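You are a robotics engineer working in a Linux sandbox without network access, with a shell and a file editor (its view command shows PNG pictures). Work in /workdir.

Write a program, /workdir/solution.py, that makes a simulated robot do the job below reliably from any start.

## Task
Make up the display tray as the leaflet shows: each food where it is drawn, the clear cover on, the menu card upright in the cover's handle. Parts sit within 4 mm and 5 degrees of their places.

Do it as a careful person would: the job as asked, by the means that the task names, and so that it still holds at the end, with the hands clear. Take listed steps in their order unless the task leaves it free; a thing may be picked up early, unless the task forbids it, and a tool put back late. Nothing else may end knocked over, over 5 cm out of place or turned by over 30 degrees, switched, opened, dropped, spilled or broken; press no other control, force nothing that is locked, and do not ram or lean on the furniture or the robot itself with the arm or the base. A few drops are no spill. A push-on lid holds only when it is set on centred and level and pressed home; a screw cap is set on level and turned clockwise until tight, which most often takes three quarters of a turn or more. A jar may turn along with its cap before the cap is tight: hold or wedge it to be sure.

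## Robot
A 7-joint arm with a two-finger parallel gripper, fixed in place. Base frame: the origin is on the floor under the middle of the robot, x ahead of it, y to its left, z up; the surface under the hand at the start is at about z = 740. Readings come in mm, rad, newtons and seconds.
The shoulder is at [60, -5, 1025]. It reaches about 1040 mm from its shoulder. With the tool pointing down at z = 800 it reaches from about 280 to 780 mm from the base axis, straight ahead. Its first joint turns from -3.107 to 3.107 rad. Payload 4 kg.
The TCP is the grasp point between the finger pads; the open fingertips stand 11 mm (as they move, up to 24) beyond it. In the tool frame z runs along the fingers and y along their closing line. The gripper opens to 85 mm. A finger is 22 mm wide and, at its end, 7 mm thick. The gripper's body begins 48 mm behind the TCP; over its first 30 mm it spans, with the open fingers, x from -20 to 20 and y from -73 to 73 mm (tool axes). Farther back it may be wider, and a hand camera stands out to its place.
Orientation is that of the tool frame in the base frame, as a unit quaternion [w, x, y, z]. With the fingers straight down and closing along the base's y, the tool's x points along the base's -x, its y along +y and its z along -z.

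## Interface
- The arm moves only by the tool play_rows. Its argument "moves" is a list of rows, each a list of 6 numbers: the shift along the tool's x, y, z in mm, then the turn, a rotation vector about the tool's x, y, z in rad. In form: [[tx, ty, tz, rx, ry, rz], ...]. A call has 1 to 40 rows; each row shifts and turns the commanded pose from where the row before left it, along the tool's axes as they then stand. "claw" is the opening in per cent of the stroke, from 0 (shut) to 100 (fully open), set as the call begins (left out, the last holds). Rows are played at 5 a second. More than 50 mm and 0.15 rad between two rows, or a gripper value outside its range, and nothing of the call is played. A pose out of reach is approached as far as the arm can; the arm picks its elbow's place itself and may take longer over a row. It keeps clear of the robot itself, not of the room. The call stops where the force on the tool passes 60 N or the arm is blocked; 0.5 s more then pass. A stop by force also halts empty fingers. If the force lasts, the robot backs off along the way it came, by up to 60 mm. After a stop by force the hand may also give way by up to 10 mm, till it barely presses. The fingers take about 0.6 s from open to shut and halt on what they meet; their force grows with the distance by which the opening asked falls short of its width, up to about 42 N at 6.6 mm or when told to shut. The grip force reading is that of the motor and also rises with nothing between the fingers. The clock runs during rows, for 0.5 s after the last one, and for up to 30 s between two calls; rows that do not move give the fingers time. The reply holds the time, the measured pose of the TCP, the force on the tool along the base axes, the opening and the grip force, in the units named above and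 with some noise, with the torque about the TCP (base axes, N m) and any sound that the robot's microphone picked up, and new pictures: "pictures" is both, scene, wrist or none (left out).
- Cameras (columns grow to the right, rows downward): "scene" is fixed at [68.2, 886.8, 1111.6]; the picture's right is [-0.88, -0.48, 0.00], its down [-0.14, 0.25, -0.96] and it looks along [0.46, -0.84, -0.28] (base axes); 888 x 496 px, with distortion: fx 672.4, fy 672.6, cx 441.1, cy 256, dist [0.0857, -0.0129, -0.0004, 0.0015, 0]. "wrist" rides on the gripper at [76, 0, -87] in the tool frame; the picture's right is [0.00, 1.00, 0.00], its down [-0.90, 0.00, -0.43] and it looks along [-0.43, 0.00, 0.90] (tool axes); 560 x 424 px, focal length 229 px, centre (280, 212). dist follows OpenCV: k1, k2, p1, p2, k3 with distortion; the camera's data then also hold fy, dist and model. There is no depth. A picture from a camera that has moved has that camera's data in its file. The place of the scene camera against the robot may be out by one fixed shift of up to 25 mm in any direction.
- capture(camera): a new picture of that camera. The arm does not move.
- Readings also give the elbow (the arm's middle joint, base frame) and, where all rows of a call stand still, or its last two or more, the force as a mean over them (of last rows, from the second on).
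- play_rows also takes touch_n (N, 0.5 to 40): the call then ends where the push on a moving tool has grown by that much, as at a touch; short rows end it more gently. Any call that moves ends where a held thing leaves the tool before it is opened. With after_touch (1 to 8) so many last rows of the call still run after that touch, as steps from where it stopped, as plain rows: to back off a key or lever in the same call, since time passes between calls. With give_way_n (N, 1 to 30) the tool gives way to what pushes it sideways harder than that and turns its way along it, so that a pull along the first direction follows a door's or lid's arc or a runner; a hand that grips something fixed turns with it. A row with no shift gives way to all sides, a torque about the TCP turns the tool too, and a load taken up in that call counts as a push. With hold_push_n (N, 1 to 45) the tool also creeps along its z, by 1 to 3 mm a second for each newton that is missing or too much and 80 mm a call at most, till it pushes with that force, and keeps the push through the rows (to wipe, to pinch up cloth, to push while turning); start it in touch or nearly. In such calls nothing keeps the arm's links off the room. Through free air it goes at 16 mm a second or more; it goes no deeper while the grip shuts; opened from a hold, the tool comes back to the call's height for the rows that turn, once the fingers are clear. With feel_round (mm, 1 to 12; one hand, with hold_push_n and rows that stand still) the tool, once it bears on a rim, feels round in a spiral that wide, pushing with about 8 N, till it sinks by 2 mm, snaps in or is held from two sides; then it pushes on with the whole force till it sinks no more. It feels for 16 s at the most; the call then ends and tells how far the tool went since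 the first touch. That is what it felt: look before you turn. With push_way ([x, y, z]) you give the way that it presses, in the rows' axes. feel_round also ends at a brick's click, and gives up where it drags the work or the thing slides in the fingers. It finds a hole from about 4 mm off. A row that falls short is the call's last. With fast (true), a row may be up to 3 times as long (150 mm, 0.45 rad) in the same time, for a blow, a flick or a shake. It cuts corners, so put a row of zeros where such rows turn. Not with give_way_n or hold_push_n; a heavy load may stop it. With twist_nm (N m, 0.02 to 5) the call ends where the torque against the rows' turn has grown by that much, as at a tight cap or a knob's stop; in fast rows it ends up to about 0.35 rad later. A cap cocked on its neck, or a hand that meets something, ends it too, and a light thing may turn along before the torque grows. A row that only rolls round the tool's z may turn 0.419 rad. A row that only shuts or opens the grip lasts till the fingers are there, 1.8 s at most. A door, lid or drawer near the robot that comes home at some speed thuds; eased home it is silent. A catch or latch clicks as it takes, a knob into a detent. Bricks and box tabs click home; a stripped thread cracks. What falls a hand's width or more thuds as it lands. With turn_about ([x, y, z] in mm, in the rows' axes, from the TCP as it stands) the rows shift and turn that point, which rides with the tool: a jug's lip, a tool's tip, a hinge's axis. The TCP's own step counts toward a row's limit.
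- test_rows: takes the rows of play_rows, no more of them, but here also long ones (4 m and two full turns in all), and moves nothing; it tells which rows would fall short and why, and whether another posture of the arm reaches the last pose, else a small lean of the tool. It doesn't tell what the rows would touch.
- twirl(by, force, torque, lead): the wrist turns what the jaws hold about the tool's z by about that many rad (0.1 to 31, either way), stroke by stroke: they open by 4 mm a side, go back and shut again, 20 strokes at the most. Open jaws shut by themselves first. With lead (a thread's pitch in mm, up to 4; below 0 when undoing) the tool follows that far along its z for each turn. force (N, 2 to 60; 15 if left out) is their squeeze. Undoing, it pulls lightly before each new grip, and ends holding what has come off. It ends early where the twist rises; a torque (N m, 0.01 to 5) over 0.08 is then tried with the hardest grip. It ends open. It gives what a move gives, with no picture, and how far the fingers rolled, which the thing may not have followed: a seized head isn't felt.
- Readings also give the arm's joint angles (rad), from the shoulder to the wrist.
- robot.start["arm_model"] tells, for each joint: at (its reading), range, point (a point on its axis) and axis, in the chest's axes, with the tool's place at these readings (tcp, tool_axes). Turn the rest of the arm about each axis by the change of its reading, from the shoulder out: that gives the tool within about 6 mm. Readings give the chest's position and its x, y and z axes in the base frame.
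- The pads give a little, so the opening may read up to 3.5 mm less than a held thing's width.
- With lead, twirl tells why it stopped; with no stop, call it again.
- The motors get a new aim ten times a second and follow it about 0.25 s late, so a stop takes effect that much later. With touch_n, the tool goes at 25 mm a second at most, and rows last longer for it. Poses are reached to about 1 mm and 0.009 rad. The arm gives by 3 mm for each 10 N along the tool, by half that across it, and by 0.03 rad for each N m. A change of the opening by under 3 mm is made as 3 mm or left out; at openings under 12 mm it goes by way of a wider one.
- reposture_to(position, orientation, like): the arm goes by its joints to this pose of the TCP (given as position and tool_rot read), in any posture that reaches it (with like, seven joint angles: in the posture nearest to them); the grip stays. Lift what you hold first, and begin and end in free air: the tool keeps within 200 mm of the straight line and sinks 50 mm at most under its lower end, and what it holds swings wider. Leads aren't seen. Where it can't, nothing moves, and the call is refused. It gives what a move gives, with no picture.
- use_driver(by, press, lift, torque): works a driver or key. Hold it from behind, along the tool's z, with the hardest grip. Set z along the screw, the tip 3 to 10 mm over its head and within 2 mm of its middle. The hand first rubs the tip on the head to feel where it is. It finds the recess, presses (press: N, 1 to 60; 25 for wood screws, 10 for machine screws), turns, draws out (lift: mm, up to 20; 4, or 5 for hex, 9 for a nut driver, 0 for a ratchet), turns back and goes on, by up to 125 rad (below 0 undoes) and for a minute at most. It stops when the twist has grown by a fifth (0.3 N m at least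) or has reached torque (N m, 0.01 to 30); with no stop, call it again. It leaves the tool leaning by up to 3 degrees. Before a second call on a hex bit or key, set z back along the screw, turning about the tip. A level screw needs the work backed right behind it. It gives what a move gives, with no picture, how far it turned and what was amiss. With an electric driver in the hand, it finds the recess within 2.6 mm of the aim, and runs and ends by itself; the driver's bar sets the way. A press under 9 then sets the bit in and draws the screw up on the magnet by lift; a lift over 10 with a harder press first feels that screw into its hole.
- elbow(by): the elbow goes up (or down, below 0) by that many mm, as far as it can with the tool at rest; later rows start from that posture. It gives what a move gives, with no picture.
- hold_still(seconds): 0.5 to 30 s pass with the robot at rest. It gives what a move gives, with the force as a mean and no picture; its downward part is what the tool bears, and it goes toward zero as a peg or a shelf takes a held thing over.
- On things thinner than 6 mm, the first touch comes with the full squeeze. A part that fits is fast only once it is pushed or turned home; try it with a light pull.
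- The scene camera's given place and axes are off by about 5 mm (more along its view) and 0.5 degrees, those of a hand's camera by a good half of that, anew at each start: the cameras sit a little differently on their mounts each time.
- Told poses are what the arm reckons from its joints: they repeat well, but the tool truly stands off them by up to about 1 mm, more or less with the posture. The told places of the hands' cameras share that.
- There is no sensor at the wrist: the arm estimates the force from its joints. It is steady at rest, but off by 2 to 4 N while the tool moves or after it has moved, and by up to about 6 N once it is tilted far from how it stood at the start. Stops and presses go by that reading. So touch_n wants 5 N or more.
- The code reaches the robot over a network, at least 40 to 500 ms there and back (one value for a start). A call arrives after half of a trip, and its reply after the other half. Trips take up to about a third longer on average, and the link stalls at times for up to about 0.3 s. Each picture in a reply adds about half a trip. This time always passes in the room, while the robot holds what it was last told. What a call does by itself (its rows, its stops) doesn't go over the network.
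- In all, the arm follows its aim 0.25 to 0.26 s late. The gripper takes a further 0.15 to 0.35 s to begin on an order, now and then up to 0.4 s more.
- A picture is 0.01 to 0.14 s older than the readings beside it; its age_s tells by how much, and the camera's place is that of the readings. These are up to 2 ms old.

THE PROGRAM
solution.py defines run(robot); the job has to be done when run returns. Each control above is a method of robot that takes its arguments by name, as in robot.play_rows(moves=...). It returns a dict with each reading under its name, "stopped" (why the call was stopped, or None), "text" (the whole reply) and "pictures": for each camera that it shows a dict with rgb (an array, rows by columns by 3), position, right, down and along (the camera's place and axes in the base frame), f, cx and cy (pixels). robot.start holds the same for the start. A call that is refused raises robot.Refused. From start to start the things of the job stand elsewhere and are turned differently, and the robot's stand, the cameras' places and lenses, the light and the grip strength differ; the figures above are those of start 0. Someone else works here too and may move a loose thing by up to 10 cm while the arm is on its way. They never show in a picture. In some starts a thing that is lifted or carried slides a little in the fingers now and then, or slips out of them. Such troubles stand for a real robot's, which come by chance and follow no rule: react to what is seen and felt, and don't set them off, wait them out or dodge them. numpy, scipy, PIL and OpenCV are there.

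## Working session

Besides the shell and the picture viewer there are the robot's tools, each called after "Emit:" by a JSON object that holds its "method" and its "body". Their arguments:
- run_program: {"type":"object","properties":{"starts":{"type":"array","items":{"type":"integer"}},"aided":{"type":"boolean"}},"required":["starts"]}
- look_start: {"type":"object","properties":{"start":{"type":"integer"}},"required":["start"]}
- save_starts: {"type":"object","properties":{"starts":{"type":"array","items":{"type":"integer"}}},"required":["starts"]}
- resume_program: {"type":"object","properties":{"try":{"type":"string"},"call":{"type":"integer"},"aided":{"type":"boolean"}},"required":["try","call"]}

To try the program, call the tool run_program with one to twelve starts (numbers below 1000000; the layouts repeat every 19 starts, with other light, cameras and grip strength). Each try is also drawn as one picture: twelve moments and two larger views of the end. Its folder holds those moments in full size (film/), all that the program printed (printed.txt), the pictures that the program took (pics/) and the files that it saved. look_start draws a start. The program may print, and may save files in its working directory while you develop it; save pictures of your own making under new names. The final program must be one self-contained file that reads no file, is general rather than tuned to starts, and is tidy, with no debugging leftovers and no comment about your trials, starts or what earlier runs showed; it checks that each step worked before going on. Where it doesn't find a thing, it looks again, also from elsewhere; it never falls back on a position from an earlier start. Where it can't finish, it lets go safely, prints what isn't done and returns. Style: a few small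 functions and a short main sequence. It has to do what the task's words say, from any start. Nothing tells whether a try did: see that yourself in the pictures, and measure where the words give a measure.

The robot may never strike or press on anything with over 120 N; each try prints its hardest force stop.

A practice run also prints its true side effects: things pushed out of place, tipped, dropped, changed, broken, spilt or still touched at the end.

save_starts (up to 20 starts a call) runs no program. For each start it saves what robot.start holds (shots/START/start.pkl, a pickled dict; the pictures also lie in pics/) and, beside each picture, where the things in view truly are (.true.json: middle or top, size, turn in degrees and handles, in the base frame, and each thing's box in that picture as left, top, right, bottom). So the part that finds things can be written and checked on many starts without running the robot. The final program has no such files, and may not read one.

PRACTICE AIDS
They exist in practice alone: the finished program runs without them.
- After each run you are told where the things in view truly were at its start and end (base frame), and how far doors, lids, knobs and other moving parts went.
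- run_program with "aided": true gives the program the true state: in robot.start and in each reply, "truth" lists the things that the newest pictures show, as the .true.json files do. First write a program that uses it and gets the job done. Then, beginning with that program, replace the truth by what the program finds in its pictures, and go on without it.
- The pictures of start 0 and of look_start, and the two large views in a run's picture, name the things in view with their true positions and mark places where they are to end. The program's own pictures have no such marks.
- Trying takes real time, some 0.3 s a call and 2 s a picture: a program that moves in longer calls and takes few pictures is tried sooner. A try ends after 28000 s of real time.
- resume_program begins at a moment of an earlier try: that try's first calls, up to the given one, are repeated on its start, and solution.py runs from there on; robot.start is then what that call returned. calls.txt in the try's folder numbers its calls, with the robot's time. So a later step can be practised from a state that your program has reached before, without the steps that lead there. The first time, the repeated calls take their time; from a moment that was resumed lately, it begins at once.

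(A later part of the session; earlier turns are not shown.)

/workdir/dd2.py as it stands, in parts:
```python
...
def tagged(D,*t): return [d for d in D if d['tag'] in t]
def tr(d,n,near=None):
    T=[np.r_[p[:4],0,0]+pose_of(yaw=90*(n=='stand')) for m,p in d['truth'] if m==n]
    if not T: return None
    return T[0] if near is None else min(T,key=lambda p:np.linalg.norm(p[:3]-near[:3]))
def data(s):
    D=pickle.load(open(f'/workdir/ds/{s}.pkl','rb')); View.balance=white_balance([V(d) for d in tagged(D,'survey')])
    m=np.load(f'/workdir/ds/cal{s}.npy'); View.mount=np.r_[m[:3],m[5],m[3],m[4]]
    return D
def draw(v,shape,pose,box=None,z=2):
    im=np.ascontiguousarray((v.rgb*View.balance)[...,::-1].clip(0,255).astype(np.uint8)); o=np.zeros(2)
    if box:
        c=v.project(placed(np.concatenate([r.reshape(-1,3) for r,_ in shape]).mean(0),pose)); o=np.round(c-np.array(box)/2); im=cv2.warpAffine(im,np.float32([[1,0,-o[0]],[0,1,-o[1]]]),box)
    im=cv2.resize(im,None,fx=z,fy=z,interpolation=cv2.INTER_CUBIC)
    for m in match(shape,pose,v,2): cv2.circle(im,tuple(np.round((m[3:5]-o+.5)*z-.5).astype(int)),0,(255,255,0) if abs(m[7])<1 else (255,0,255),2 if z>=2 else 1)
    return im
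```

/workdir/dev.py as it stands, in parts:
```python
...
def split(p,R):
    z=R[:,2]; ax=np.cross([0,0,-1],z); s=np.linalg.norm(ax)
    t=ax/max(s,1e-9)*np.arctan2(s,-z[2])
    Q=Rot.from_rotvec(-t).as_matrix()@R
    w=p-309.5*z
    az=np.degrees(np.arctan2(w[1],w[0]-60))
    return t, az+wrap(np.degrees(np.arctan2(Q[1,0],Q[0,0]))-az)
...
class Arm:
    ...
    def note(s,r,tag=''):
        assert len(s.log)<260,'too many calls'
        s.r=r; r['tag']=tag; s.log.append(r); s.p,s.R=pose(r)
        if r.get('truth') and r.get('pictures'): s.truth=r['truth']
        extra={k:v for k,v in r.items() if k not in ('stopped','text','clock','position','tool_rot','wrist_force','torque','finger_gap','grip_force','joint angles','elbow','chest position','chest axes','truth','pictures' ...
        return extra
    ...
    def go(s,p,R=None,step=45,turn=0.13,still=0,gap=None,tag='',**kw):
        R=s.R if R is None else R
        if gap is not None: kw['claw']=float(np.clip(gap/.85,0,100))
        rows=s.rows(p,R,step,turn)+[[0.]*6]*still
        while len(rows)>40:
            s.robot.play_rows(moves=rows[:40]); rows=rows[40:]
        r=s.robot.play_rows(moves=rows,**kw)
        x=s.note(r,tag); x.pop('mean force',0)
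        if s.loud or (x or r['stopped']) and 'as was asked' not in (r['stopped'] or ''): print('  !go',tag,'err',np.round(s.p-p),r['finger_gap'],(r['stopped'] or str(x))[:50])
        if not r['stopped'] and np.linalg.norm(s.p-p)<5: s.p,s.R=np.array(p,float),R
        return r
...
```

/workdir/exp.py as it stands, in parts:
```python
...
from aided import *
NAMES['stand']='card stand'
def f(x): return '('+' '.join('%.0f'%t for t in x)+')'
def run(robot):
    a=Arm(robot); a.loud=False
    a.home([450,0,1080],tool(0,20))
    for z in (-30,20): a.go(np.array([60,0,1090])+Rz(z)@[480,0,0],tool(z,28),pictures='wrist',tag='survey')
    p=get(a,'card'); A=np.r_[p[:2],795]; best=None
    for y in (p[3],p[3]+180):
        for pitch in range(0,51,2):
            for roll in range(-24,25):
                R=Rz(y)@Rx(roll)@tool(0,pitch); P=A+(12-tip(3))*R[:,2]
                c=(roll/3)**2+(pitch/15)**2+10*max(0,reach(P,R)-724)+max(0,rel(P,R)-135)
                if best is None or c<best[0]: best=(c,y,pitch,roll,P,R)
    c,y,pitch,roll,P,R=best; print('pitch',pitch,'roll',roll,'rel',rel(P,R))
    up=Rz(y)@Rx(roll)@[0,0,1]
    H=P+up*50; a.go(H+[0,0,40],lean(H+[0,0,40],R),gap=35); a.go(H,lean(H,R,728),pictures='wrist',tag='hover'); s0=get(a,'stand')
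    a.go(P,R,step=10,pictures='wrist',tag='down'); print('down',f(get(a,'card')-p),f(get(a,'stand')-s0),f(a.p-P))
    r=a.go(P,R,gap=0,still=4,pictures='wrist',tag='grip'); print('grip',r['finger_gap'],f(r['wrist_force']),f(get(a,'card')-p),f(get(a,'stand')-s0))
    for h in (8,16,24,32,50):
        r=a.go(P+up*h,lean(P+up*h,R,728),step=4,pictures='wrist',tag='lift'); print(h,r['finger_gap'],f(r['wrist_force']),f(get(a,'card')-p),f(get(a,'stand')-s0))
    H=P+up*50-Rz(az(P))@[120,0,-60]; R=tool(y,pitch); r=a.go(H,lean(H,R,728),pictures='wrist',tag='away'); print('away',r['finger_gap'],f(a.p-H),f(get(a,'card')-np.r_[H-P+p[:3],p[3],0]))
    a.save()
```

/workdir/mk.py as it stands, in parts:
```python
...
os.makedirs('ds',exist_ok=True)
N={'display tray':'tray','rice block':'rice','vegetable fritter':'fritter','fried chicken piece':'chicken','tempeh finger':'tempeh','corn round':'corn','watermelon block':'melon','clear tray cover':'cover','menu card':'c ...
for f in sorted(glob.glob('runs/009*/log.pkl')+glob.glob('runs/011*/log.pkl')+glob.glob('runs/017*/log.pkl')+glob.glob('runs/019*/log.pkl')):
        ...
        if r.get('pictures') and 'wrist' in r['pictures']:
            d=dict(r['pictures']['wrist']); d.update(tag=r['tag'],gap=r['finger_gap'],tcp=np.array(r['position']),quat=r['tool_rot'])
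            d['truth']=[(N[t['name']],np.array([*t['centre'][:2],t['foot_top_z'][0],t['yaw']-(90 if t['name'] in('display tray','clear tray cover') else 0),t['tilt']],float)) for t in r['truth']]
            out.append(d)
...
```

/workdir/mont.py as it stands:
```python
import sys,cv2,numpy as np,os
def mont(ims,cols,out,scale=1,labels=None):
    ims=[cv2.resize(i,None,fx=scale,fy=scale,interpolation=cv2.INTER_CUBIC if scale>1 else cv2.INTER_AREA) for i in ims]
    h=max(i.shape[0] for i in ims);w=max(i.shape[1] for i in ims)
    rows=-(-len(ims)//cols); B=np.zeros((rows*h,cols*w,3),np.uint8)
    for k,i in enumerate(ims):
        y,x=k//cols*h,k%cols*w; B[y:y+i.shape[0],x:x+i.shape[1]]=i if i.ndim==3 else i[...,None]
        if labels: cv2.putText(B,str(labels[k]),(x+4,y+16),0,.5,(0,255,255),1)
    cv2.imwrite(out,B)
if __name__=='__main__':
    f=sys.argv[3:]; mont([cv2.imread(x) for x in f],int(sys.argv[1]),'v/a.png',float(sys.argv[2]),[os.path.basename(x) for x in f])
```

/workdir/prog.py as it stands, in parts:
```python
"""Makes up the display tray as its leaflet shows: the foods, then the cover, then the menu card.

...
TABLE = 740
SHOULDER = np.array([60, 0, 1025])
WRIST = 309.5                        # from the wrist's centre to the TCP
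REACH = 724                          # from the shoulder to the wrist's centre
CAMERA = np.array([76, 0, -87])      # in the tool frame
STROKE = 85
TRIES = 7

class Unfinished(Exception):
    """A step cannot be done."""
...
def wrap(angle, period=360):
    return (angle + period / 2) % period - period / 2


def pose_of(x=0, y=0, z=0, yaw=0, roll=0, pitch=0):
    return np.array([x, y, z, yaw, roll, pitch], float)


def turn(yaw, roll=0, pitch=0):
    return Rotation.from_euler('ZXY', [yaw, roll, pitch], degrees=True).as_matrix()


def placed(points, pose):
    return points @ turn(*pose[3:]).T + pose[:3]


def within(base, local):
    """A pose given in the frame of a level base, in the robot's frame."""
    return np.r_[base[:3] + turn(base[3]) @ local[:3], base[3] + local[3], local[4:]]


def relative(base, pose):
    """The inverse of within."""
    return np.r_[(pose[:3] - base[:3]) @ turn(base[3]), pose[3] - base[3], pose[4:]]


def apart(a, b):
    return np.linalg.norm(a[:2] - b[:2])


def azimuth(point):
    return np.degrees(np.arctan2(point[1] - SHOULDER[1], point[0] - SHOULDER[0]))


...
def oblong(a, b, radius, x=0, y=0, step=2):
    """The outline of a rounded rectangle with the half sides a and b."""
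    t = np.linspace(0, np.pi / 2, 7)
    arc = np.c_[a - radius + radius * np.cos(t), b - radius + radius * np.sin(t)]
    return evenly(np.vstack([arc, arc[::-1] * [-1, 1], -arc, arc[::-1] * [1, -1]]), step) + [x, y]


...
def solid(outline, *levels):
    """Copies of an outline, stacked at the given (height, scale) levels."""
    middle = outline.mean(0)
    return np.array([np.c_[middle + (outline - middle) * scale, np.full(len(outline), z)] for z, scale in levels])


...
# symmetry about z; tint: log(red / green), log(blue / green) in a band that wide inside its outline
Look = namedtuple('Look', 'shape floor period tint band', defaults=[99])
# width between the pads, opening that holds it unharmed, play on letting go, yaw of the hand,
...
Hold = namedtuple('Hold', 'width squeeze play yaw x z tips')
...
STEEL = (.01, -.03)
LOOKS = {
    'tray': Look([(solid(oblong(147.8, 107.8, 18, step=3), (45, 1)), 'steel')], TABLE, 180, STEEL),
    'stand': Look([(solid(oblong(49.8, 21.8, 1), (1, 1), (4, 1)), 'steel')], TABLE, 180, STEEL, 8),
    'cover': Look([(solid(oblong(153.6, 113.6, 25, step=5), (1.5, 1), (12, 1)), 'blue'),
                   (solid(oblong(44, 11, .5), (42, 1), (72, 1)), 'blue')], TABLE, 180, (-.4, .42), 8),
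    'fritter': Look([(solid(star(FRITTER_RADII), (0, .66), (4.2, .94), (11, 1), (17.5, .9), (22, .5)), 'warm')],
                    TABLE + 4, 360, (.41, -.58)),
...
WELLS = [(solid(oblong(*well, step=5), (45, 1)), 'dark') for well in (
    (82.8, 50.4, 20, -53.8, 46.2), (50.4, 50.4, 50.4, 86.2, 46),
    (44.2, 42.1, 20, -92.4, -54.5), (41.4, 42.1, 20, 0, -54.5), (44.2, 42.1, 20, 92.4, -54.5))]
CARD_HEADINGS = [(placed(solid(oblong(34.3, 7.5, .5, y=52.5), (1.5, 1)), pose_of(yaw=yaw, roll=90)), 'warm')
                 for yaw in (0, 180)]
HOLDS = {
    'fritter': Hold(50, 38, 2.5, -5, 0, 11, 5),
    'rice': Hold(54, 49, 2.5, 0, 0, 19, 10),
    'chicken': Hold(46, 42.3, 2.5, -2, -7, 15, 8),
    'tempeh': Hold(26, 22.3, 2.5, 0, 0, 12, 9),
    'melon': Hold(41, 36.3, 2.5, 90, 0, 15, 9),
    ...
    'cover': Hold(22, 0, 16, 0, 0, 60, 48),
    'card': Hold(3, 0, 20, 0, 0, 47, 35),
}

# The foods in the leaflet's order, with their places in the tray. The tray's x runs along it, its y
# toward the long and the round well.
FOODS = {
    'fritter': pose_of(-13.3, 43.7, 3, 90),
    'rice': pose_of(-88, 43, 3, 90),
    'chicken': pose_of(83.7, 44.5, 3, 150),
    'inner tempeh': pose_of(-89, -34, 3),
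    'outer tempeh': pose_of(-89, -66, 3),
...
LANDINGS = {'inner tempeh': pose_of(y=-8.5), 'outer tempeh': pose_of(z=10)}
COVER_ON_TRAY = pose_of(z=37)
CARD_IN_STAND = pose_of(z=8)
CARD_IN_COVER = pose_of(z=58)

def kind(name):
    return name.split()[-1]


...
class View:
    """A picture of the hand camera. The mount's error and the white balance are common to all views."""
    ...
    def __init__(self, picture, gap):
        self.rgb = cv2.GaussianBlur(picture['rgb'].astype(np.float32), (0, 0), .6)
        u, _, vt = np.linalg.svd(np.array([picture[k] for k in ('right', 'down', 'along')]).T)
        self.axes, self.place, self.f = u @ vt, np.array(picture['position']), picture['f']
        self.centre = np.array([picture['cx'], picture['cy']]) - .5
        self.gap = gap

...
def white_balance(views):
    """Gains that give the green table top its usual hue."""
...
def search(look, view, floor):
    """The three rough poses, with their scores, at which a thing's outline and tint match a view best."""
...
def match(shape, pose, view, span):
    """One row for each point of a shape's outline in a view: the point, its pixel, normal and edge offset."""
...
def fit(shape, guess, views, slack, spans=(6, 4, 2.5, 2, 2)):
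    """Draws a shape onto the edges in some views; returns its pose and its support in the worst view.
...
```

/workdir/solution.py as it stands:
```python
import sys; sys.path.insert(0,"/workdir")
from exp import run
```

```bash
cd /workdir && python3 - <<'E'
s=open('prog.py').read()
s=s.replace("pose_of(-13.3, 43.7, 3, 90)","pose_of(-13.2, 43.3, 3, 90)").replace("pose_of(83.7, 44.5, 3, 150)","pose_of(84, 44.3, 3, 150)")
s=s.replace("""    return np.r_[base[:3] + turn(base[3]) @ local[:3], base[3] + local[3], local[4:]]""","""    return np.r_[placed(local[:3], base), base[3] + local[3], local[4:]]""")
s=s.replace("""    return np.r_[(pose[:3] - base[:3]) @ turn(base[3]), pose[3] - base[3], pose[4:]]""","""    return np.r_[(pose[:3] - base[:3]) @ turn(*base[3:]), pose[3] - base[3], pose[4:]]""")
s=s.replace("""    'stand': Look([(solid(oblong(49.8, 21.8, 1), (1, 1), (4, 1)), 'steel')], TABLE, 180, STEEL, 8),
""","""    'card': Look([(solid(oblong(49.8, 21.8, 1), (-7, 1), (-4, 1)), 'steel')], TABLE + 8, 180, STEEL, 8),  # by its stand
""")
s=s.replace("CARD_IN_STAND = pose_of(z=8)\n","")
s=s.replace("Look = namedtuple('Look', 'shape floor period tint band', defaults=[99])","Look = namedtuple('Look', 'shape floor period tint band slack', defaults=[99, (5, 5, 0, 10, 0, 0)])")
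s=s.replace("""(72, 1)), 'blue')], TABLE, 180, (-.4, .42), 8),""","""(72, 1)), 'blue')],
                  TABLE, 180, (-.4, .42), 8, (8, 8, 8, 5, 2, 2)),""")
s=s.replace("TRIES = 7","TRIES = 8")
s+='''

# ---------------------------------------------------------------- moving

def tool_axes(hand):
    return turn(hand[3], 180 + hand[4], hand[5])


def wrist(hand):
    return hand[:3] - WRIST * tool_axes(hand)[:, 2]


def stretch(hand):
    return np.linalg.norm(wrist(hand) - SHOULDER)


def twist(hand):
    return wrap(hand[3] - azimuth(wrist(hand)))


def effort(hand):
    """How awkward a hand pose is for the arm."""
    out, twisted = stretch(raised(hand, 20)), abs(twist(hand))
    return ((hand[4] / 3) ** 2 + (hand[5] / 12) ** 2 + 3 * max(0, out - REACH) + max(0, 290 - out) / 10
            + twisted / 30 + max(0, twisted - 135) / 2)


def raised(hand, height):
    """The hand moved up in the plane of its pads."""
    return np.r_[hand[:3] + turn(*hand[3:5]) @ [0, 0, height], hand[3:]]


def hand_at(pose, tool_point):
    """The hand with a pose's angles that has this point of the tool frame at the pose's place."""
    return np.r_[pose[:3] - tool_axes(pose) @ tool_point, pose[3:]]


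def leaned(pose, tool_point=(0, 0, 0)):
    """As hand_at, with the fingers leaning away from the robot as far as its reach asks."""
    away = np.radians(azimuth(pose) - pose[3])
    for lean in range(45):
        hand = hand_at(pose + lean * pose_of(roll=np.sin(away), pitch=np.cos(away)), tool_point)
        if stretch(hand) <= REACH + 3:
            break
    return hand


def waypoints(start, end, step):
    """Hand poses along a straight line, turning the way that does not wind the wrist up."""
    start, end = (np.r_[hand[:3], azimuth(wrist(hand)) + twist(hand), hand[4:]] for hand in (start, end))
    count = max(np.linalg.norm((end - start)[:3]) / step, np.linalg.norm((end - start)[3:]) / 6.5)
    return np.linspace(start, end, int(count) + 2)


def row(a, b):
    axes = tool_axes(a)
    return np.r_[(b - a)[:3] @ axes, Rotation.from_matrix(axes.T @ tool_axes(b)).as_rotvec()].tolist()


class Arm:
    """The robot's controls in terms of hand poses. hand is the pose that the next rows start from."""

    def __init__(self, robot):
        self.robot = robot
        self.note(robot.start)

    def note(self, reply, aim=None):
        """Takes in a reply and tells whether the hand is at its aim."""
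        w, x, y, z = reply['tool_rot']
        angles = (Rotation.from_quat([x, y, z, w]) * Rotation.from_quat([1, 0, 0, 0])).as_euler('ZXY', degrees=True)
        hand = np.r_[reply['position'], angles * [1, 1, -1]]
        self.gap, self.stopped = reply['finger_gap'], reply.get('stopped') or ''
        there = (aim is not None and not self.stopped and np.linalg.norm((hand - aim)[:3]) < 5
                 and np.abs(wrap(hand - aim)[3:]).max() < 3)
        self.hand = aim if there else hand
        return there

    def home(self):
        """Rises and takes up a posture with the elbow high and the wrist unwound."""
        self.go(leaned(self.hand + pose_of(z=max(0, 980 - self.hand[2]))))
        x, y, z, w = Rotation.from_matrix(tool_axes(HOME)).as_quat().tolist()
        self.note(self.robot.reposture_to(position=HOME[:3].tolist(), orientation=[w, x, y, z],
                                          like=[0, .3, 0, 1.4, 0, 1.3, 0]), HOME)

    def go(self, hand, step=45, **options):
        """Moves in a straight line, step mm a row, and tells whether the hand got there."""
        for _ in range(4):
            way = waypoints(self.hand, hand, step)
            part = way[:41]
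            there = self.note(self.robot.play_rows(moves=list(map(row, part, part[1:])), **options), part[-1])
            if there and len(part) == len(way):
                return True
            if not there and 'left the tool' not in self.stopped:
                break
        return False

    def travel(self, hand, **options):
        """Goes to a pose in free air, by way of home if the straight way fails."""
        if not self.go(leaned(hand), **options):
            self.home()
            above = hand + pose_of(z=max(0, 950 - hand[2]))
            if not (self.go(leaned(above), **options) and self.go(leaned(hand), 20, touch_n=15)):
                raise Unfinished('the arm does not get to where it is needed')

    def lower(self, hand, step, force):
        """Goes down till it is there or touches something; returns the height that is left."""
        self.go(hand, step, touch_n=force)
        return self.hand[2] - hand[2]

    def grip(self, gap):
        self.note(self.robot.play_rows(moves=[[0] * 6] * 3, claw=claw(gap)), self.hand)

    def holds(self, hold):
        return hold.squeeze + 1 < self.gap < hold.width + 3

    def look(self, hand=None):
        if hand is not None:
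            self.travel(hand)
        return View(self.robot.capture(camera='wrist')['pictures']['wrist'], self.gap)


def claw(gap):
    return 100 * gap / STROKE


def grip_pose(hold, yaw, roll, pitch):
    """The hand on a thing, in the thing's frame."""
    fingertips = np.sqrt(57.5 ** 2 - (hold.width / 2 - 5.5) ** 2) - 33
    tips = max(hold.tips, 3 + 11 * abs(np.sin(np.radians(pitch))))
    depth = fingertips - (hold.z - tips) / np.cos(np.radians(pitch))
    return hand_at(pose_of(hold.x, 0, hold.z, hold.yaw + yaw, roll, pitch), (0, 0, depth))


def easiest_grip(hold, period, pose, side, pitch, like=None):
    """The least effort and its grip among those that a thing's symmetry allows, rolled if reach asks for it."""
    options = []
    for yaw in side + np.arange(0, 359, period):
        outward = np.sign(wrap(azimuth(pose) - pose[3] - hold.yaw - yaw))
        for roll in range(0, 25, 2):
            grip = grip_pose(hold, yaw, outward * roll, pitch)
            hand = within(pose, grip)
            if stretch(raised(hand, 20)) <= REACH:
                break
        turning = 0 if like is None else abs(wrap(hand[3] - like[3])) / 20
        options.append((effort(hand) + turning, grip))
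    return best(options)


def plan_grip(hold, period, source, target):
    """How to take a thing and how to let it go again, as hand poses in its frame."""
    plans = []
    for side, pitch in product((0, 180), range(-12, 25, 3)):
        first, take = easiest_grip(hold, period, source, side, pitch)
        second, give = easiest_grip(hold, period, target, side, pitch, within(source, take))
        plans.append((first + second, (take, give)))
    return best(plans)[1]


def best(options):
    """The (cost, option) pair with the least cost."""
    return min(options, key=lambda option: option[0])


# ---------------------------------------------------------------- finding

class Scene:
    """Finds things and keeps their last poses, with the views that showed them."""

    def __init__(self, arm):
        self.arm, self.poses, self.views, self.overview = arm, {}, {}, []

    def survey(self, radius):
        self.overview = [self.arm.look(within(pose_of(*SHOULDER, yaw), pose_of(radius, 0, 65, pitch=28)))
                         for yaw in range(-70, 71, 35)]
        View.balance = white_balance(self.overview)

    def look_over(self, name, pose, yaw=None, higher=0):
        """A view from straight above a thing, with the hand at that yaw or else at the easiest one."""
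        sight = CAMERA + ((-45, 0, 295 + higher) if name in ('tray', 'cover') else (0, 0, 190))
        yaws = azimuth(pose) + np.arange(-135, 136, 45) if yaw is None else [yaw]
        hands = [leaned(pose_of(*pose[:3], yaw), sight) for yaw in yaws]
        return self.arm.look(min(hands, key=effort))

    def is_free(self, name, pose):
        """Whether no other food is known to lie there."""
        return name not in FOODS or all(apart(pose, self.poses[other]) > 15
                                        for other in FOODS if other != name and other in self.poses)

    def guesses(self, name):
        """Where to look for a thing: at its last place, by the last survey, then by new ones."""
        look = LOOKS[kind(name)]
        if name in self.poses:
            yield self.poses[name]
        for radius in (None, 480, 560):
            if radius:
                self.survey(radius)
            found = [(-score, pose) for view in self.overview for score, pose in search(look, view, look.floor)
                     if score > .7 and self.is_free(name, pose)]
            for _ in range(2):
                if found:
                    guess = best(found)[1]
                    yield guess
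                    found = [(cost, pose) for cost, pose in found if apart(pose, guess) > 40]

    def recognise(self, name, view, guess):
        """A thing's pose in a close view, or None."""
        look, found = LOOKS[kind(name)], []
        for (score, rough), flip in product(search(look, view, guess[2]), np.arange(0, look.period, 180)):
            pose, share = fit(look.shape, rough + pose_of(yaw=flip), [view], look.slack)
            if share > .3 and score + share > 1.35 and self.is_free(name, pose):
                found.append((apart(pose, guess) / 200 - score - share, pose))
        return best(found)[1] if found else None

    def find(self, name, yaw=None):
        """Looks for a thing till it is seen from straight above."""
        for guess in self.guesses(name):
            for _ in range(3):
                view = self.look_over(name, guess, yaw)
                pose = self.recognise(name, view, guess)
                if pose is None:
                    break
                if apart(pose, guess) < 20:
                    last = self.poses.get(name, pose)
                    pose[3] = last[3] + wrap(pose[3] - last[3], LOOKS[kind(name)].period)
                    self.poses[name], self.views[name] = pose, view
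                    return pose
                guess = pose
        raise Unfinished(f'the {name} is not to be seen')

    def confirm(self, name, views, least):
        """Refines a thing's pose in these views, if they show it where it was."""
        look = LOOKS[kind(name)]
        pose, share = fit(look.shape, self.poses[name], views, look.slack)
        still = share > least and apart(pose, self.poses[name]) < 4
        if still:
            self.poses[name] = pose
        return still

    def in_tray(self, name):
        return name in FOODS and np.all(np.abs(relative(self.poses['tray'], self.poses[name])[:2]) < (150, 110))

    def find_on_tray(self, name):
        """A thing's pose in the tray's frame, both from one view where it shows them."""
        pose = self.find(name)
        if self.in_tray(name) and not self.confirm('tray', [self.views[name]], .5):
            self.find('tray')
        return relative(self.poses['tray'], pose)

    def calibrate(self):
        """Finds the tray and, from four views of it, how the camera really sits on the hand."""
        shape = LOOKS['tray'].shape
        for guess in self.guesses('tray'):
            views = [self.look_over('tray', guess, azimuth(guess) + yaw, higher)
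                     for yaw, higher in ((-135, 0), (-45, -45), (45, 20), (135, -25))]
            View.mount = np.zeros(6)
            pose, share = fit(shape, guess, views, (20, 20, 0, 5, 0, 0, 4, 4, 4, .4, .4, .4), (14, 10, 6, 4, 2.5, 2, 2))
            if share > .3:
                ways = [pose, pose + pose_of(yaw=180)]
                self.poses['tray'] = max(ways, key=lambda way: sum(
                    np.sum(np.abs(match(WELLS, way, view, 4)[:, 7]) < 2) for view in views))
                return
            View.mount = np.zeros(6)
        raise Unfinished('the tray is not to be seen')

    def find_card_on_cover(self):
        """The card's pose in the cover's frame, from its heading as seen from either side, or None."""
        cover = self.find('cover')
        yaw = azimuth(cover) + wrap(cover[3] - azimuth(cover), 180)
        views = [self.arm.look(leaned(pose_of(*cover[:3], yaw), CAMERA + (-10, side, 235))) for side in (-90, 90)]
        self.confirm('cover', views, .3)
        starts = [within(self.poses['cover'], CARD_IN_COVER + pose_of(y=y, z=z)) for y, z in product((-4, 0, 4), (0, 6, 12))]
        card, share = max((fit(CARD_HEADINGS, start, views, (5, 5, 5, 3, 0, 0)) for start in starts), key=lambda f: f[1])
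        return relative(self.poses['cover'], card) if share > .4 else None


# ---------------------------------------------------------------- the steps

def misfit(name, seen, place):
    """How far a thing is off its place, as a share of the 4 mm and 5 degrees allowed."""
    off = seen - place
    return max(np.linalg.norm(off[:3]) / 4, abs(wrap(off[3], LOOKS[kind(name)].period)) / 5)


def pick_up(arm, scene, name, take):
    """Closes the hand on a thing, unless it has moved or something is in the way."""
    hold, cramped = HOLDS[kind(name)], scene.in_tray(name)
    opening = hold.width + hold.play + (3.5 if cramped else 11.5)
    arm.travel(raised(within(scene.poses[name], take), 60), claw=claw(opening))
    if not cramped and not scene.confirm(name, [scene.views[name], arm.look()], .25):
        return False
    hand = within(scene.poses[name], take)
    arm.travel(raised(hand, 45))
    if arm.lower(hand, 5, 10) < 4:
        if opening > hold.width + 7:
            arm.grip(hold.width + 3.5)
        arm.grip(hold.squeeze)
        if arm.holds(hold):
            return True
        arm.grip(opening)
    arm.travel(raised(arm.hand, 60))
    return False


def set_down(arm, hold, hand):
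    """Lowers the held thing and lets it go, unless something stops it well above its place."""
    press = 4 if hold.squeeze == 0 else -.5
    if arm.hand[2] > hand[2] + 17 and arm.lower(raised(hand, 17), 5, 8) > 2:
        arm.travel(raised(arm.hand, 55))
        return False
    arm.lower(raised(hand, -press), 2, 7)
    arm.grip(hold.width + hold.play)
    arm.go(raised(arm.hand, 30), 10)
    arm.travel(raised(arm.hand, 30))
    return True


def carry(arm, scene, name, base, place, give):
    """Takes the held thing to its place on the base, which is looked at anew. False if it gets lost."""
    hold = HOLDS[kind(name)]
    for _ in range(3):
        scene.find(base, scene.poses[base][3] + place[3] + give[3])
        hand = within(within(scene.poses[base], place), give)
        if arm.holds(hold):
            arm.travel(raised(hand, 55))
        if not arm.holds(hold):
            return False
        if set_down(arm, hold, hand):
            return True
    raise Unfinished(f'something is in the way of the {name}')


def move(arm, scene, name, base, place):
    """Moves a thing to a place on the base and tells whether it was let go there."""
    hold, source, target = HOLDS[kind(name)], scene.poses[name], within(scene.poses[base], place)
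    take, give = plan_grip(hold, LOOKS[kind(name)].period, source, target)
    if not pick_up(arm, scene, name, take):
        return False
    origin = arm.hand
    if name in FOODS and misfit(name, source, target) < 4:
        arm.go(raised(origin, 4), 2)
        arm.go(raised(within(target, give), 4), 3)
        done = set_down(arm, hold, within(target, give))
    else:
        try:
            arm.go(raised(origin, 25), 8)
            arm.travel(raised(origin, 80))
            done = arm.holds(hold) and carry(arm, scene, name, base, place, give)
        except Unfinished:
            if arm.holds(hold):
                arm.travel(raised(origin, 80))
                set_down(arm, hold, origin)
            raise
    if done:
        scene.poses[name] = within(scene.poses[base], FOODS.get(name, place))
    return done


def push_home(arm, scene, name):
    """Pushes a tempeh along the tray's y to its place, with the backs of the shut fingers."""
    place = within(scene.poses['tray'], FOODS[name])
    behind, against = (within(place, pose_of(y=y)) for y in (-36, -24.6))
    grip, _ = plan_grip(PUSHER, 180, behind, against)
    start = within(behind, grip)
    arm.travel(raised(start, 70), claw=0)
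    if arm.lower(start, 5, 10) < 4:
        arm.go(within(against, grip), 3, touch_n=10)
        arm.go(within(within(place, pose_of(y=-31)), grip), 5)
    arm.travel(raised(arm.hand, 70))


def place_food(arm, scene, name, leeway):
    """Brings a food to its place and corrects it till it is well within what is allowed."""
    place, landing = FOODS[name], FOODS[name] + LANDINGS.get(name, 0)
    for attempt in range(TRIES):
        seen = scene.find_on_tray(name)
        limit = min(leeway + .06 * attempt, .95)
        if misfit(name, seen, place) < limit:
            return
        off = seen - place
        if landing[1] < place[1] and abs(off[0]) < 3.6 * limit and -14 < off[1] < 0 and abs(wrap(off[3], 180)) < 10:
            push_home(arm, scene, name)
        else:
            move(arm, scene, name, 'tray', landing)
    raise Unfinished(f'the {name} does not come to its place')


def place_cover(arm, scene):
    """Sets the cover on the tray, again and again till it sits centred and all the way down."""
    for attempt in range(TRIES):
        seen = scene.find_on_tray('cover')
        if misfit('cover', seen, COVER_ON_TRAY) < .7 + .04 * attempt and np.abs(seen[4:]).max() < 1.3:
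            return
        move(arm, scene, 'cover', 'tray', COVER_ON_TRAY)
    raise Unfinished('the cover does not sit on the tray')


def place_card(arm, scene):
    """Takes the card by its faces from its stand to the slot in the cover's handle."""
    for _ in range(TRIES):
        scene.find('card')
        if move(arm, scene, 'card', 'cover', CARD_IN_COVER):
            return
    raise Unfinished('the card does not come out of its stand')


def straighten_card(arm, scene):
    """Pinches the card upright in its slot till it stays so."""
    hold = HOLDS['card']
    for attempt in range(TRIES):
        seen = scene.find_card_on_cover()
        if seen is None:
            raise Unfinished('the card is not in the handle')
        off = seen - CARD_IN_COVER
        if abs(off[1]) < 2.8 + .15 * attempt and misfit('card', seen, CARD_IN_COVER) < .9:
            return
        place = within(scene.poses['cover'], CARD_IN_COVER + pose_of(y=.15 * off[1]))
        hand = within(place, plan_grip(hold, 180, place, place)[0])
        arm.travel(raised(hand, 45), claw=claw(hold.width + hold.play))
        if arm.lower(hand, 5, 10) < 4:
            arm.grip(hold.squeeze)
            arm.grip(hold.width + hold.play)
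        arm.travel(raised(arm.hand, 60))
    raise Unfinished('the card does not stand upright')


def run(robot):
    arm = Arm(robot)
    scene = Scene(arm)
    try:
        arm.home()
        scene.calibrate()
        for name in FOODS:
            place_food(arm, scene, name, .5)
        for name in FOODS:
            place_food(arm, scene, name, .75)
        place_cover(arm, scene)
        place_card(arm, scene)
        straighten_card(arm, scene)
        print('The tray is made up.')
    except (Unfinished, robot.Refused) as trouble:
        print(f'Not done: {trouble}.')
    arm.go(leaned(arm.hand + pose_of(z=max(0, 1000 - arm.hand[2]))))
'''
s=s.replace("STROKE = 85\n","HOME = np.array([450., 0, 1080, 0, 0, 20])\nSTROKE = 85\n")
s=s.replace("""    'card': Hold(3, 0, 20, 0, 0, 47, 35),
}
""","""    'card': Hold(3, 0, 20, 0, 0, 47, 35),
}
PUSHER = Hold(0, 0, 0, 0, 0, 4, 4)
""")
open('prog.py','w').write(s)
E
cat > spy.py <<'E'
# development wrapper: runs prog.py, logs every call, prints beliefs beside the truth (when aided)
import sys; sys.path.insert(0,'/workdir')
import pickle, numpy as np, prog
from prog import *
N={'display tray':'tray','rice block':'rice','vegetable fritter':'fritter','fried chicken piece':'chicken','tempeh finger':'tempeh','corn round':'corn','watermelon block':'melon','clear tray cover':'cover','menu card':'card','card stand':'stand','portion pan':'pan','leaflet':'leaflet'}
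LOG=[]; NOTES=[]; TR=[]
def f(x,d=0): return '('+' '.join(('%.*f'%(d,t)).replace('-0.0','0').replace('-0 ','0 ') for t in x)+')'
def say(*a,show=True):
    t='%d '%len(LOG)+' '.join(map(str,a)); NOTES.append(t)
    if show: print(t)
def truth(n,near):
    T=[p for m,p in TR if m==kind(n)]
    return min(T,key=lambda p:apart(p,near)) if T else None
class Spy:
    def __init__(s,r): s.r=r; s.start=r.start; s.Refused=r.Refused
    def __getattr__(s,k):
        def call(**kw):
            assert len(LOG)<520,'too many calls'
            r=getattr(s.r,k)(**kw); fr=sys._getframe(1); st=[]
            while fr and fr.f_code.co_name!='run': st.append(fr.f_code.co_name+(':'+fr.f_locals['name'] if isinstance(fr.f_locals.get('name'),str) else '')); fr=fr.f_back
            e=dict(call=k,stack=st[::-1],kw={a:b for a,b in kw.items() if a!='moves'},**{a:r.get(a) for a in('clock','position','tool_rot','finger_gap','grip_force','wrist_force','stopped','joint angles')})
            if r.get('pictures'):
                e['pic']=r['pictures']['wrist']
                if r.get('truth'): TR[:]=e['truth']=[(N[t['name']],np.array([*t['centre'][:2],t['foot_top_z'][0],t['yaw']-(90 if t['name'] in('display tray','clear tray cover') else 0),t['tilt'],0.])) for t in r['truth']]
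            LOG.append(e); odd=[a for a in r if 'reach' in a or 'sound' in a]
            if (r['stopped'] or odd) and not('as was asked' in (r['stopped'] or '') and st[-1] in('place_cover','place_card') and 'set_down' in st): say('!',st[-1],st[2:3],(r['stopped'] or '')[15:60],[(a[:12],str(r[a])[:40]) for a in odd],f(r['position']))
            return r
        return call
def wrapfn(o,k,after):
    g=getattr(o,k)
    def h(*a,**kw):
        r=g(*a,**kw); after(r,*a,**kw); return r
    setattr(o,k,h)
def on_tray(r,sc,n):
    place=FOODS.get(n,COVER_ON_TRAY); per=LOOKS[kind(n)].period
    if apart(r,place)>25: return
    e=r-place; e[3]=wrap(e[3],per); t,T=truth(n,sc.poses[n]),truth('tray',sc.poses['tray']); x=''
    if t is not None and T is not None:
        T=T*[1,1,1,1,0,0]; d=relative(T,t)-place; d[3]=wrap(d[3],per); x='true '+f(d[[0,1,3,4]],1)
    say(n,f(e[[0,1,3]] if n in FOODS else e,1),x,show=misfit(n,r,place)>.56 and not(n=='inner tempeh' and e[1]<-6) or n=='cover' and VERBOSE)
def on_card(r,sc):
    t,T=truth('card',sc.poses['cover']),truth('cover',sc.poses['cover'])
    say('card',None if r is None else f((r-CARD_IN_COVER)[:3],1),'true',None if t is None or T is None else f((relative(T*[1,1,1,1,0,0],t)-CARD_IN_COVER)[[0,1,2,4]],1))
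def on_find(r,sc,n,yaw=None):
    t=truth(n,r)
    if t is not None:
        e=relative(t*[1,1,1,1,0,0],r); e[3]=wrap(e[3],LOOKS[kind(n)].period if n!='tray' else 360); say('find',n,f(e,1),show=n!='card' and max(np.hypot(*e[:2]),abs(e[3]))>3)
VERBOSE=False
wrapfn(Scene,'find_on_tray',on_tray); wrapfn(Scene,'find_card_on_cover',on_card); wrapfn(Scene,'find',on_find)
wrapfn(Scene,'survey',lambda r,sc,rad:say('survey',rad,show=len(LOG)>20))
wrapfn(Scene,'recognise',lambda r,sc,n,v,g:r is None and say('no',n,'at',f(g[:2])))
wrapfn(Scene,'confirm',lambda r,sc,n,v,l:r or say('unconfirmed',n,show=n!='tray'))
wrapfn(Scene,'calibrate',lambda r,sc:(say('mount',f(View.mount,1),show=False),on_find(sc.poses['tray'],sc,'tray')))
wrapfn(prog,'move',lambda r,a,sc,n,*x:r or say('move failed',n,a.gap))
wrapfn(prog,'plan_grip',lambda r,*a:say('plan',f(r[0][3:]),f(r[1][3:]),show=False))
wrapfn(Arm,'home',lambda r,a:len(LOG)>3 and say('home'))
def run(robot,main=prog.run):
    try: main(Spy(robot))
    finally: pickle.dump((LOG,NOTES,View.mount,View.balance),open('log.pkl','wb')); open('notes.txt','w').write('\n'.join(NOTES))
E
echo 'import sys; sys.path.insert(0,"/workdir")
from spy import run' > solution.py
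cat > t.py <<'E'
from dd2 import *
import time
h=pose_of(400,100,900,40,7,20); x,y,z,w=Rotation.from_matrix(tool_axes(h)).as_quat()
class R: start=dict(tool_rot=[w,x,y,z],position=h[:3],finger_gap=85)
print(Arm(R).hand)
for s in range(19):
    D=data(s); d=tagged(D,'tray')[-1]; T=tr(d,'tray'); o=[]; t=time.time()
    for n,pl in [*FOODS.items(),('cover',COVER_ON_TRAY),('card',pose_of(z=95))]:
        p=tr(d,kind(n)); a,b=plan_grip(HOLDS[kind(n)],LOOKS[kind(n)].period,p,within(T,pl)); A,B=within(p,a),within(within(T,pl),b)
        if a[4] or a[5] or b[4] or max(abs(twist(A)),abs(twist(B)))>140 or min(stretch(A),stretch(B))<280: o.append('%s r%d/%d p%d t%d/%d s%d/%d'%(n[:7],a[4],b[4],a[5],twist(A),twist(B),stretch(A),stretch(B)))
    print(s,'%.1f'%(time.time()-t),'; '.join(o))
E
python3 t.py
```

```text
[400. 100. 900.  40.   7.  20.]
0 0.2 rice r0/0 p3 t-33/-49 s709/468; melon r0/0 p-3 t-27/138 s566/277; card r-4/0 p12 t78/53 s722/379
1 0.2 cover r0/0 p3 t14/12 s712/510
2 0.2 chicken r0/0 p-3 t-7/-164 s671/588; cover r-2/0 p9 t48/60 s714/566; card r-4/0 p15 t70/63 s718/562
3 0.2 card r4/0 p-9 t-98/2 s720/615
4 0.2 chicken r0/0 p-9 t7/135 s630/520
5 0.2 card r-2/0 p12 t57/0 s718/485
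6 0.3 fritter r-2/0 p0 t80/70 s720/618; rice r0/0 p9 t-31/81 s722/680; outer t r0/0 p3 t-38/-22 s675/708; card r-4/0 p15 t60/-21 s721/563
7 0.2 outer t r0/0 p3 t-30/-71 s540/717
8 0.2 rice r0/0 p3 t-43/53 s721/424; card r0/0 p9 t35/-30 s716/471
9 0.2 chicken r0/0 p-3 t-6/154 s531/645
10 0.2 card r-6/0 p15 t76/101 s721/659
11 0.3 rice r2/0 p9 t-57/-9 s720/457; chicken r0/0 p-9 t135/28 s588/607; cover r2/0 p3 t-3/-108 s720/585; card r-16/0 p21 t76/84 s725/565
12 0.2 card r-2/0 p3 t50/-17 s718/485
13 0.2 card r6/0 p0 t-84/27 s718/570
14 0.2 melon r0/0 p-3 t163/15 s440/548; cover r8/0 p15 t-88/-92 s723/573; card r-4/0 p9 t69/100 s720/596
15 0.2 chicken r0/0 p-6 t4/142 s696/597; card r-10/0 p24 t73/0 s722/428
16 0.2 rice r0/0 p6 t-37/-10 s719/638; melon r0/0 p-6 t146/5 s543/605; card r14/0 p0 t-79/-92 s724/642
17 0.3 melon r0/0 p-9 t138/5 s494/664; cover r0/0 p3 t8/-93 s712/673; card r-20/0 p6 t78/91 s725/682
18 0.2 card r0/0 p6 t64/10 s720/585
```

Emit:
{"method": "run_program", "body": {"starts": [19,21,33], "aided": true}}

```text
start 19: the program ran to its end; ended at 257 s after 106 calls; force stops 0; side effects: none; picture: runs/022_start19/film.png
truly, at the start (base frame, mm): display tray middle [442.0, -10.0, 763.0], turned -46.0 degrees; rice block middle [604.0, 473.0, 763.0], turned 8.0 degrees; vegetable fritter middle [618.0, 392.0, 755.0], turned -62.0 degrees; fried chicken piece middle [624.0, 311.0, 759.0], turned 15.0 degrees; tempeh finger middle [498.0, 479.0, 753.0], turned 6.0 degrees; tempeh finger middle [507.0, 425.0, 753.0], turned 11.0 degrees; corn round middle [514.0, 362.0, 761.0], turned -82.0 degrees; watermelon block middle [525.0, 291.0, 757.0], turned -86.0 degrees; clear tray cover middle [556.0, -341.0, 776.0],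 turned -94.0 degrees; menu card middle [761.0, 279.0, 778.0], turned -84.0 degrees
truly, at the end (base frame, mm): display tray middle [441.0, -10.0, 763.0], turned -46.0 degrees; rice block middle [535.0, 21.0, 762.0], turned -46.0 degrees; fried chicken piece middle [429.0, 416.0, 757.0], turned 29.0 degrees; tempeh finger middle [498.0, 479.0, 753.0], turned 6.0 degrees; tempeh finger middle [507.0, 425.0, 753.0], turned 11.0 degrees; corn round middle [514.0, 362.0, 761.0], turned -82.0 degrees; watermelon block middle [525.0, 291.0, 757.0], turned -86.0 degrees; clear tray cover middle [556.0, -341.0, 776.0], turned -94.0 degrees; menu card middle [761.0, 279.0, 778.0], turned -84.0 degrees
72 no tray at (440 -11)
74 no tray at (438 -11)
76 no tray at (459 759)
86 survey 480
88 no tray at (527 368)
90 no tray at (459 758)
100 survey 560
101 ! place_food:chicken ['look'] 9: the held thing left the tool; the commande [] (453 395 976)
103 no tray at (528 371)
105 no tray at (454 811)
Not done: the tray is not to be seen.

start 21: the program ran to its end; ended at 436 s after 202 calls; force stops 0; side effects: show tempeh0 on the floor; picture: runs/022_start21/film.png
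truly, at the start (base frame, mm): display tray middle [379.0, -482.0, 763.0], turned 90.0 degrees; rice block middle [741.0, -214.0, 763.0], turned -43.0 degrees; vegetable fritter middle [688.0, -276.0, 755.0], turned -113.0 degrees; fried chicken piece middle [630.0, -332.0, 759.0], turned -36.0 degrees; tempeh finger middle [678.0, -128.0, 753.0], turned -45.0 degrees; tempeh finger middle [643.0, -169.0, 753.0], turned -40.0 degrees; corn round middle [598.0, -215.0, 761.0], turned -133.0 degrees; watermelon block middle [551.0, -269.0, 757.0], turned -137.0 degrees; clear tray cover middle [95.0, -750.0, 776.0], turned -131.0 degrees; menu card middle [722.0, -385.0, 778.0], turned -145.0 degrees; portion pan middle [650.0, -235.0, 746.0], turned -133.0 degrees
truly, at the end (base frame, mm): display tray middle [380.0, -482.0, 763.0], turned 89.0 degrees; rice block middle [293.0, -439.0, 762.0], turned -90.0 degrees; vegetable fritter middle [369.0, -440.0, 754.0], turned 89.0 degrees; fried chicken piece middle [464.0, -439.0, 758.0], turned 149.0 degrees; tempeh finger middle [494.0, -188.0, 750.0], turned 90.0 degrees; corn round middle [598.0, -215.0, 761.0], turned -133.0 degrees; watermelon block middle [551.0, -269.0, 757.0], turned -137.0 degrees; clear tray cover middle [95.0, -750.0, 776.0], turned -131.0 degrees; menu card middle [722.0, -385.0, 778.0], turned -145.0 degrees; portion pan middle [650.0, -235.0, 746.0], turned -133.0 degrees; card stand middle [722.0, -385.0, 751.0], turned -55.0 degrees; leaflet middle [574.0, -747.0, 873.0], turned -135.0 degrees
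61 rice (0.5 2.2 -1.0) true (1.0 3.0 -1.0 0.0)
93 chicken (2.1 -2.0 1.0) true (1.0 -2.3 1.0 0.0)
117 no tray at (380 -483)
119 no tray at (381 -481)
121 no tray at (741 271)
122 ! place_food:inner tempeh ['look'] 12: the held thing left the tool; the command [] (428 -148 1027)
132 survey 480
134 move failed inner tempeh 21.8
148 no tray at (382 -483)
150 no tray at (380 -481)
152 no tray at (518 436)
153 ! place_food:inner tempeh ['look'] 9: the held thing left the tool; the commande [] (382 87 1005)
163 survey 480
165 move failed inner tempeh 21.8
167 no inner tempeh at (678 -128)
169 no inner tempeh at (409 -447)
171 no inner tempeh at (457 -482)
181 survey 480
183 no inner tempeh at (409 -450)
192 ! place_food:inner tempeh ['look']  [('out of reach', 'row 5 (row 5: joint 1 at its end (1 is a')] (384 425 1091)
194 home
197 survey 560
199 no inner tempeh at (499 -393)
201 no inner tempeh at (408 -451)
Not done: the inner tempeh is not to be seen.

start 33: the program ran to its end; ended at 323 s after 155 calls; force stops 0; side effects: none; picture: runs/022_start33/film.png
truly, at the start (base frame, mm): display tray middle [596.0, -171.0, 763.0], turned -12.0 degrees; rice block middle [621.0, 228.0, 763.0], turned -4.0 degrees; vegetable fritter middle [619.0, 147.0, 755.0], turned -74.0 degrees; fried chicken piece middle [610.0, 66.0, 759.0], turned 3.0 degrees; tempeh finger middle [518.0, 255.0, 753.0], turned -6.0 degrees; tempeh finger middle [517.0, 201.0, 753.0], turned -1.0 degrees; corn round middle [511.0, 137.0, 761.0], turned -94.0 degrees; watermelon block middle [508.0, 65.0, 757.0], turned -98.0 degrees; clear tray cover middle [541.0, -599.0, 776.0], turned -44.0 degrees; menu card middle [811.0, 71.0, 778.0], turned -108.0 degrees;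 portion pan middle [564.0, 154.0, 746.0], turned -94.0 degrees
truly, at the end (base frame, mm): display tray middle [596.0, -172.0, 763.0], turned -12.0 degrees; rice block middle [657.0, -95.0, 762.0], turned -12.0 degrees; vegetable fritter middle [640.0, -167.0, 754.0], turned -12.0 degrees; fried chicken piece middle [622.0, -263.0, 758.0], turned 49.0 degrees; tempeh finger middle [518.0, 255.0, 753.0], turned -6.0 degrees; tempeh finger middle [517.0, 201.0, 753.0], turned -1.0 degrees; corn round middle [511.0, 137.0, 761.0], turned -94.0 degrees; watermelon block middle [508.0, 65.0, 757.0], turned -98.0 degrees; clear tray cover middle [541.0, -599.0, 776.0], turned -44.0 degrees; menu card middle [811.0, 71.0, 778.0], turned -108.0 degrees; portion pan middle [564.0, 153.0, 746.0], turned -94.0 degrees; card stand middle [812.0, 71.0, 751.0], turned -18.0 degrees
49 ! place_food:rice ['h'] 4: the held thing left the tool; the commande [] (622 228 800)
51 move failed rice 49.7
100 ! place_food:inner tempeh ['h'] 3: the held thing left the tool; the commande [] (518 200 795)
102 move failed inner tempeh 22.1
114 no tray at (597 -171)
116 no tray at (597 -170)
118 no tray at (870 -172)
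128 survey 480
130 no tray at (594 -174)
132 no tray at (866 -171)
142 survey 560
146 no tray at (1141 328)
148 no tray at (703 562)
Not done: the tray is not to be seen.
```

```bash
cd /workdir && cat > lg.py <<'E'
from dd2 import *
import glob
def load(run):
    L,N,View.mount,View.balance=pickle.load(open(sorted(glob.glob(f'/workdir/runs/{run}*/log.pkl'))[-1],'rb')); return L
def W(e): return View(e['pic'],e['finger_gap'])
def tru(e,n,near=None):
    T=[p*[1,1,1,1,0,0] for m,p in e.get('truth',[]) if m==n]
    if not T: return None
    return T[0] if near is None else min(T,key=lambda p:apart(p,near))
def calls(L,a,b):
    for i,e in enumerate(L[a-1:b],a): print(i,'%.0f'%e['clock'],e['call'][:4],'>'.join(x.split(':')[0] for x in e['stack'] if x!='h')[-48:],np.round(e['position']),e['finger_gap'],e['grip_force'],np.round(e['wrist_force']),(e['stopped'] or '')[15:50])
E
cat > t.py <<'E'
from lg import *
ims=[];T=[]
for run,idx in (('022_start19',(50,72,74)),('022_start21',(117,119,148)),('022_start33',(114,116,130))):
    L=load(run); print(run,View.mount)
    for i in idx:
        while 'pic' not in L[i-1]: i+=1
        e=L[i-1]; v=W(e); t=tru(e,'tray'); k=LOOKS['tray']; S=search(k,v,740); p,q=fit(k.shape,S[0][1],[v],k.slack); p2,q2=fit(k.shape,t,[v],k.slack)
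        print(i,[round(s,2) for s,_ in S],(S[0][1]-t)[:4],'q %.2f from truth %.2f'%(q,q2)); ims.append(draw(v,k.shape,p2,None,1)); T.append(f'{run} {i}')
mont(ims,3,'v/a.png',1,T)
E
python3 t.py
```

```text
022_start19 [ 3.86  1.29 -1.51 -0.17  0.06 -0.23]Traceback (most recent call last):
  File "/workdir/t.py", line 7, in <module>
    e=L[i-1]; v=W(e); t=tru(e,'tray'); k=LOOKS['tray']; S=search(k,v,740); p,q=fit(k.shape,S[0][1],[v],k.slack); p2,q2=fit(k.shape,t,[v],k.slack)
                                                          ~~~~~~^^^^^^^^^
  File "/workdir/prog.py", line 241, in search
    grid, field = plan_view(look, view, z, step)
                  ~~~~~~~~~^^^^^^^^^^^^^^^^^^^^^
  File "/workdir/prog.py", line 219, in plan_view
    field = np.dstack([edge.real, edge.imag, like]) * view.shows(pixels)[..., None]
                                                      ~~~~~~~~~~^^^^^^^^
  File "/workdir/prog.py", line 190, in shows
    beside = side - .95 * self.gap
                    ~~~~^~~~~~~~~~
TypeError: unsupported operand type(s) for *: 'float' and 'NoneType'
```

View /workdir/v/a.png

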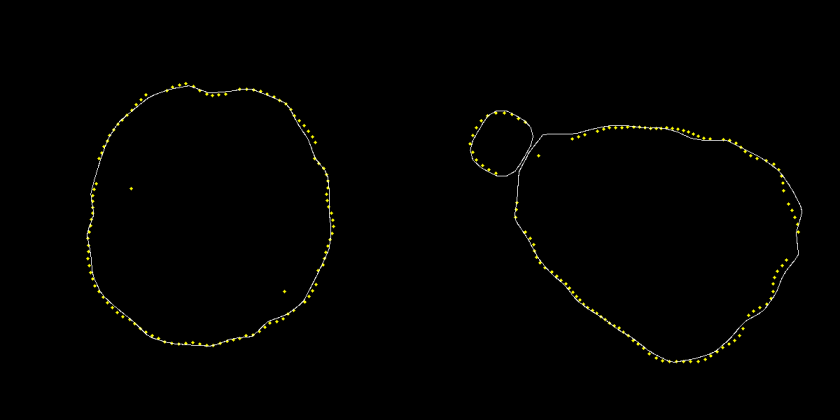

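```bash
cd /workdir && python3 - <<'E'
s=open('lg.py').read()
s=s.replace(",'rb')); return L",""",'rb'))
    for a,b in zip(L,L[1:]):
        for k in ('position','tool_rot','finger_gap','grip_force','wrist_force','clock','joint angles'):
            if b[k] is None: b[k]=a[k]
    return L""")
open('lg.py','w').write(s)
E
python3 t.py
```

```text
022_start19 [ 3.86  1.29 -1.51 -0.17  0.06 -0.23]
52 [1.21, 0.56, 0.48] [  2.21   1.68   0.   181.83] q 0.64 from truth 0.64
72 [0.9, 0.35, 0.35] [ -0.24  -1.46   0.   177.67] q 0.40 from truth 0.40
74 [0.9, 0.35, 0.35] [ -1.34  -1.96   0.   177.67] q 0.36 from truth 0.36
022_start21 [ 0.24  1.53  2.72 -0.11 -0.01 -0.34]
117 [0.66, 0.4, 0.25] [11.52 -1.9   0.    1.  ] q 0.26 from truth 0.30
119 [0.65, 0.42, 0.28] [13.12  0.9   0.    1.  ] q 0.26 from truth 0.23
148 [0.67, 0.39, 0.31] [-22.15  -1.3    0.     1.  ] q 0.26 from truth 0.23
022_start33 [ 1.99  3.74  0.12 -0.1  -0.06 -0.13]
114 [0.74, 0.51, 0.37] [ -7.33 -38.3    0.   181.17] q 0.06 from truth 0.20
116 [0.74, 0.52, 0.37] [ -6.83 -36.6    0.   181.17] q 0.09 from truth 0.18
130 [0.74, 0.49, 0.37] [ -6.45 -36.32   0.   181.17] q 0.06 from truth 0.23
```

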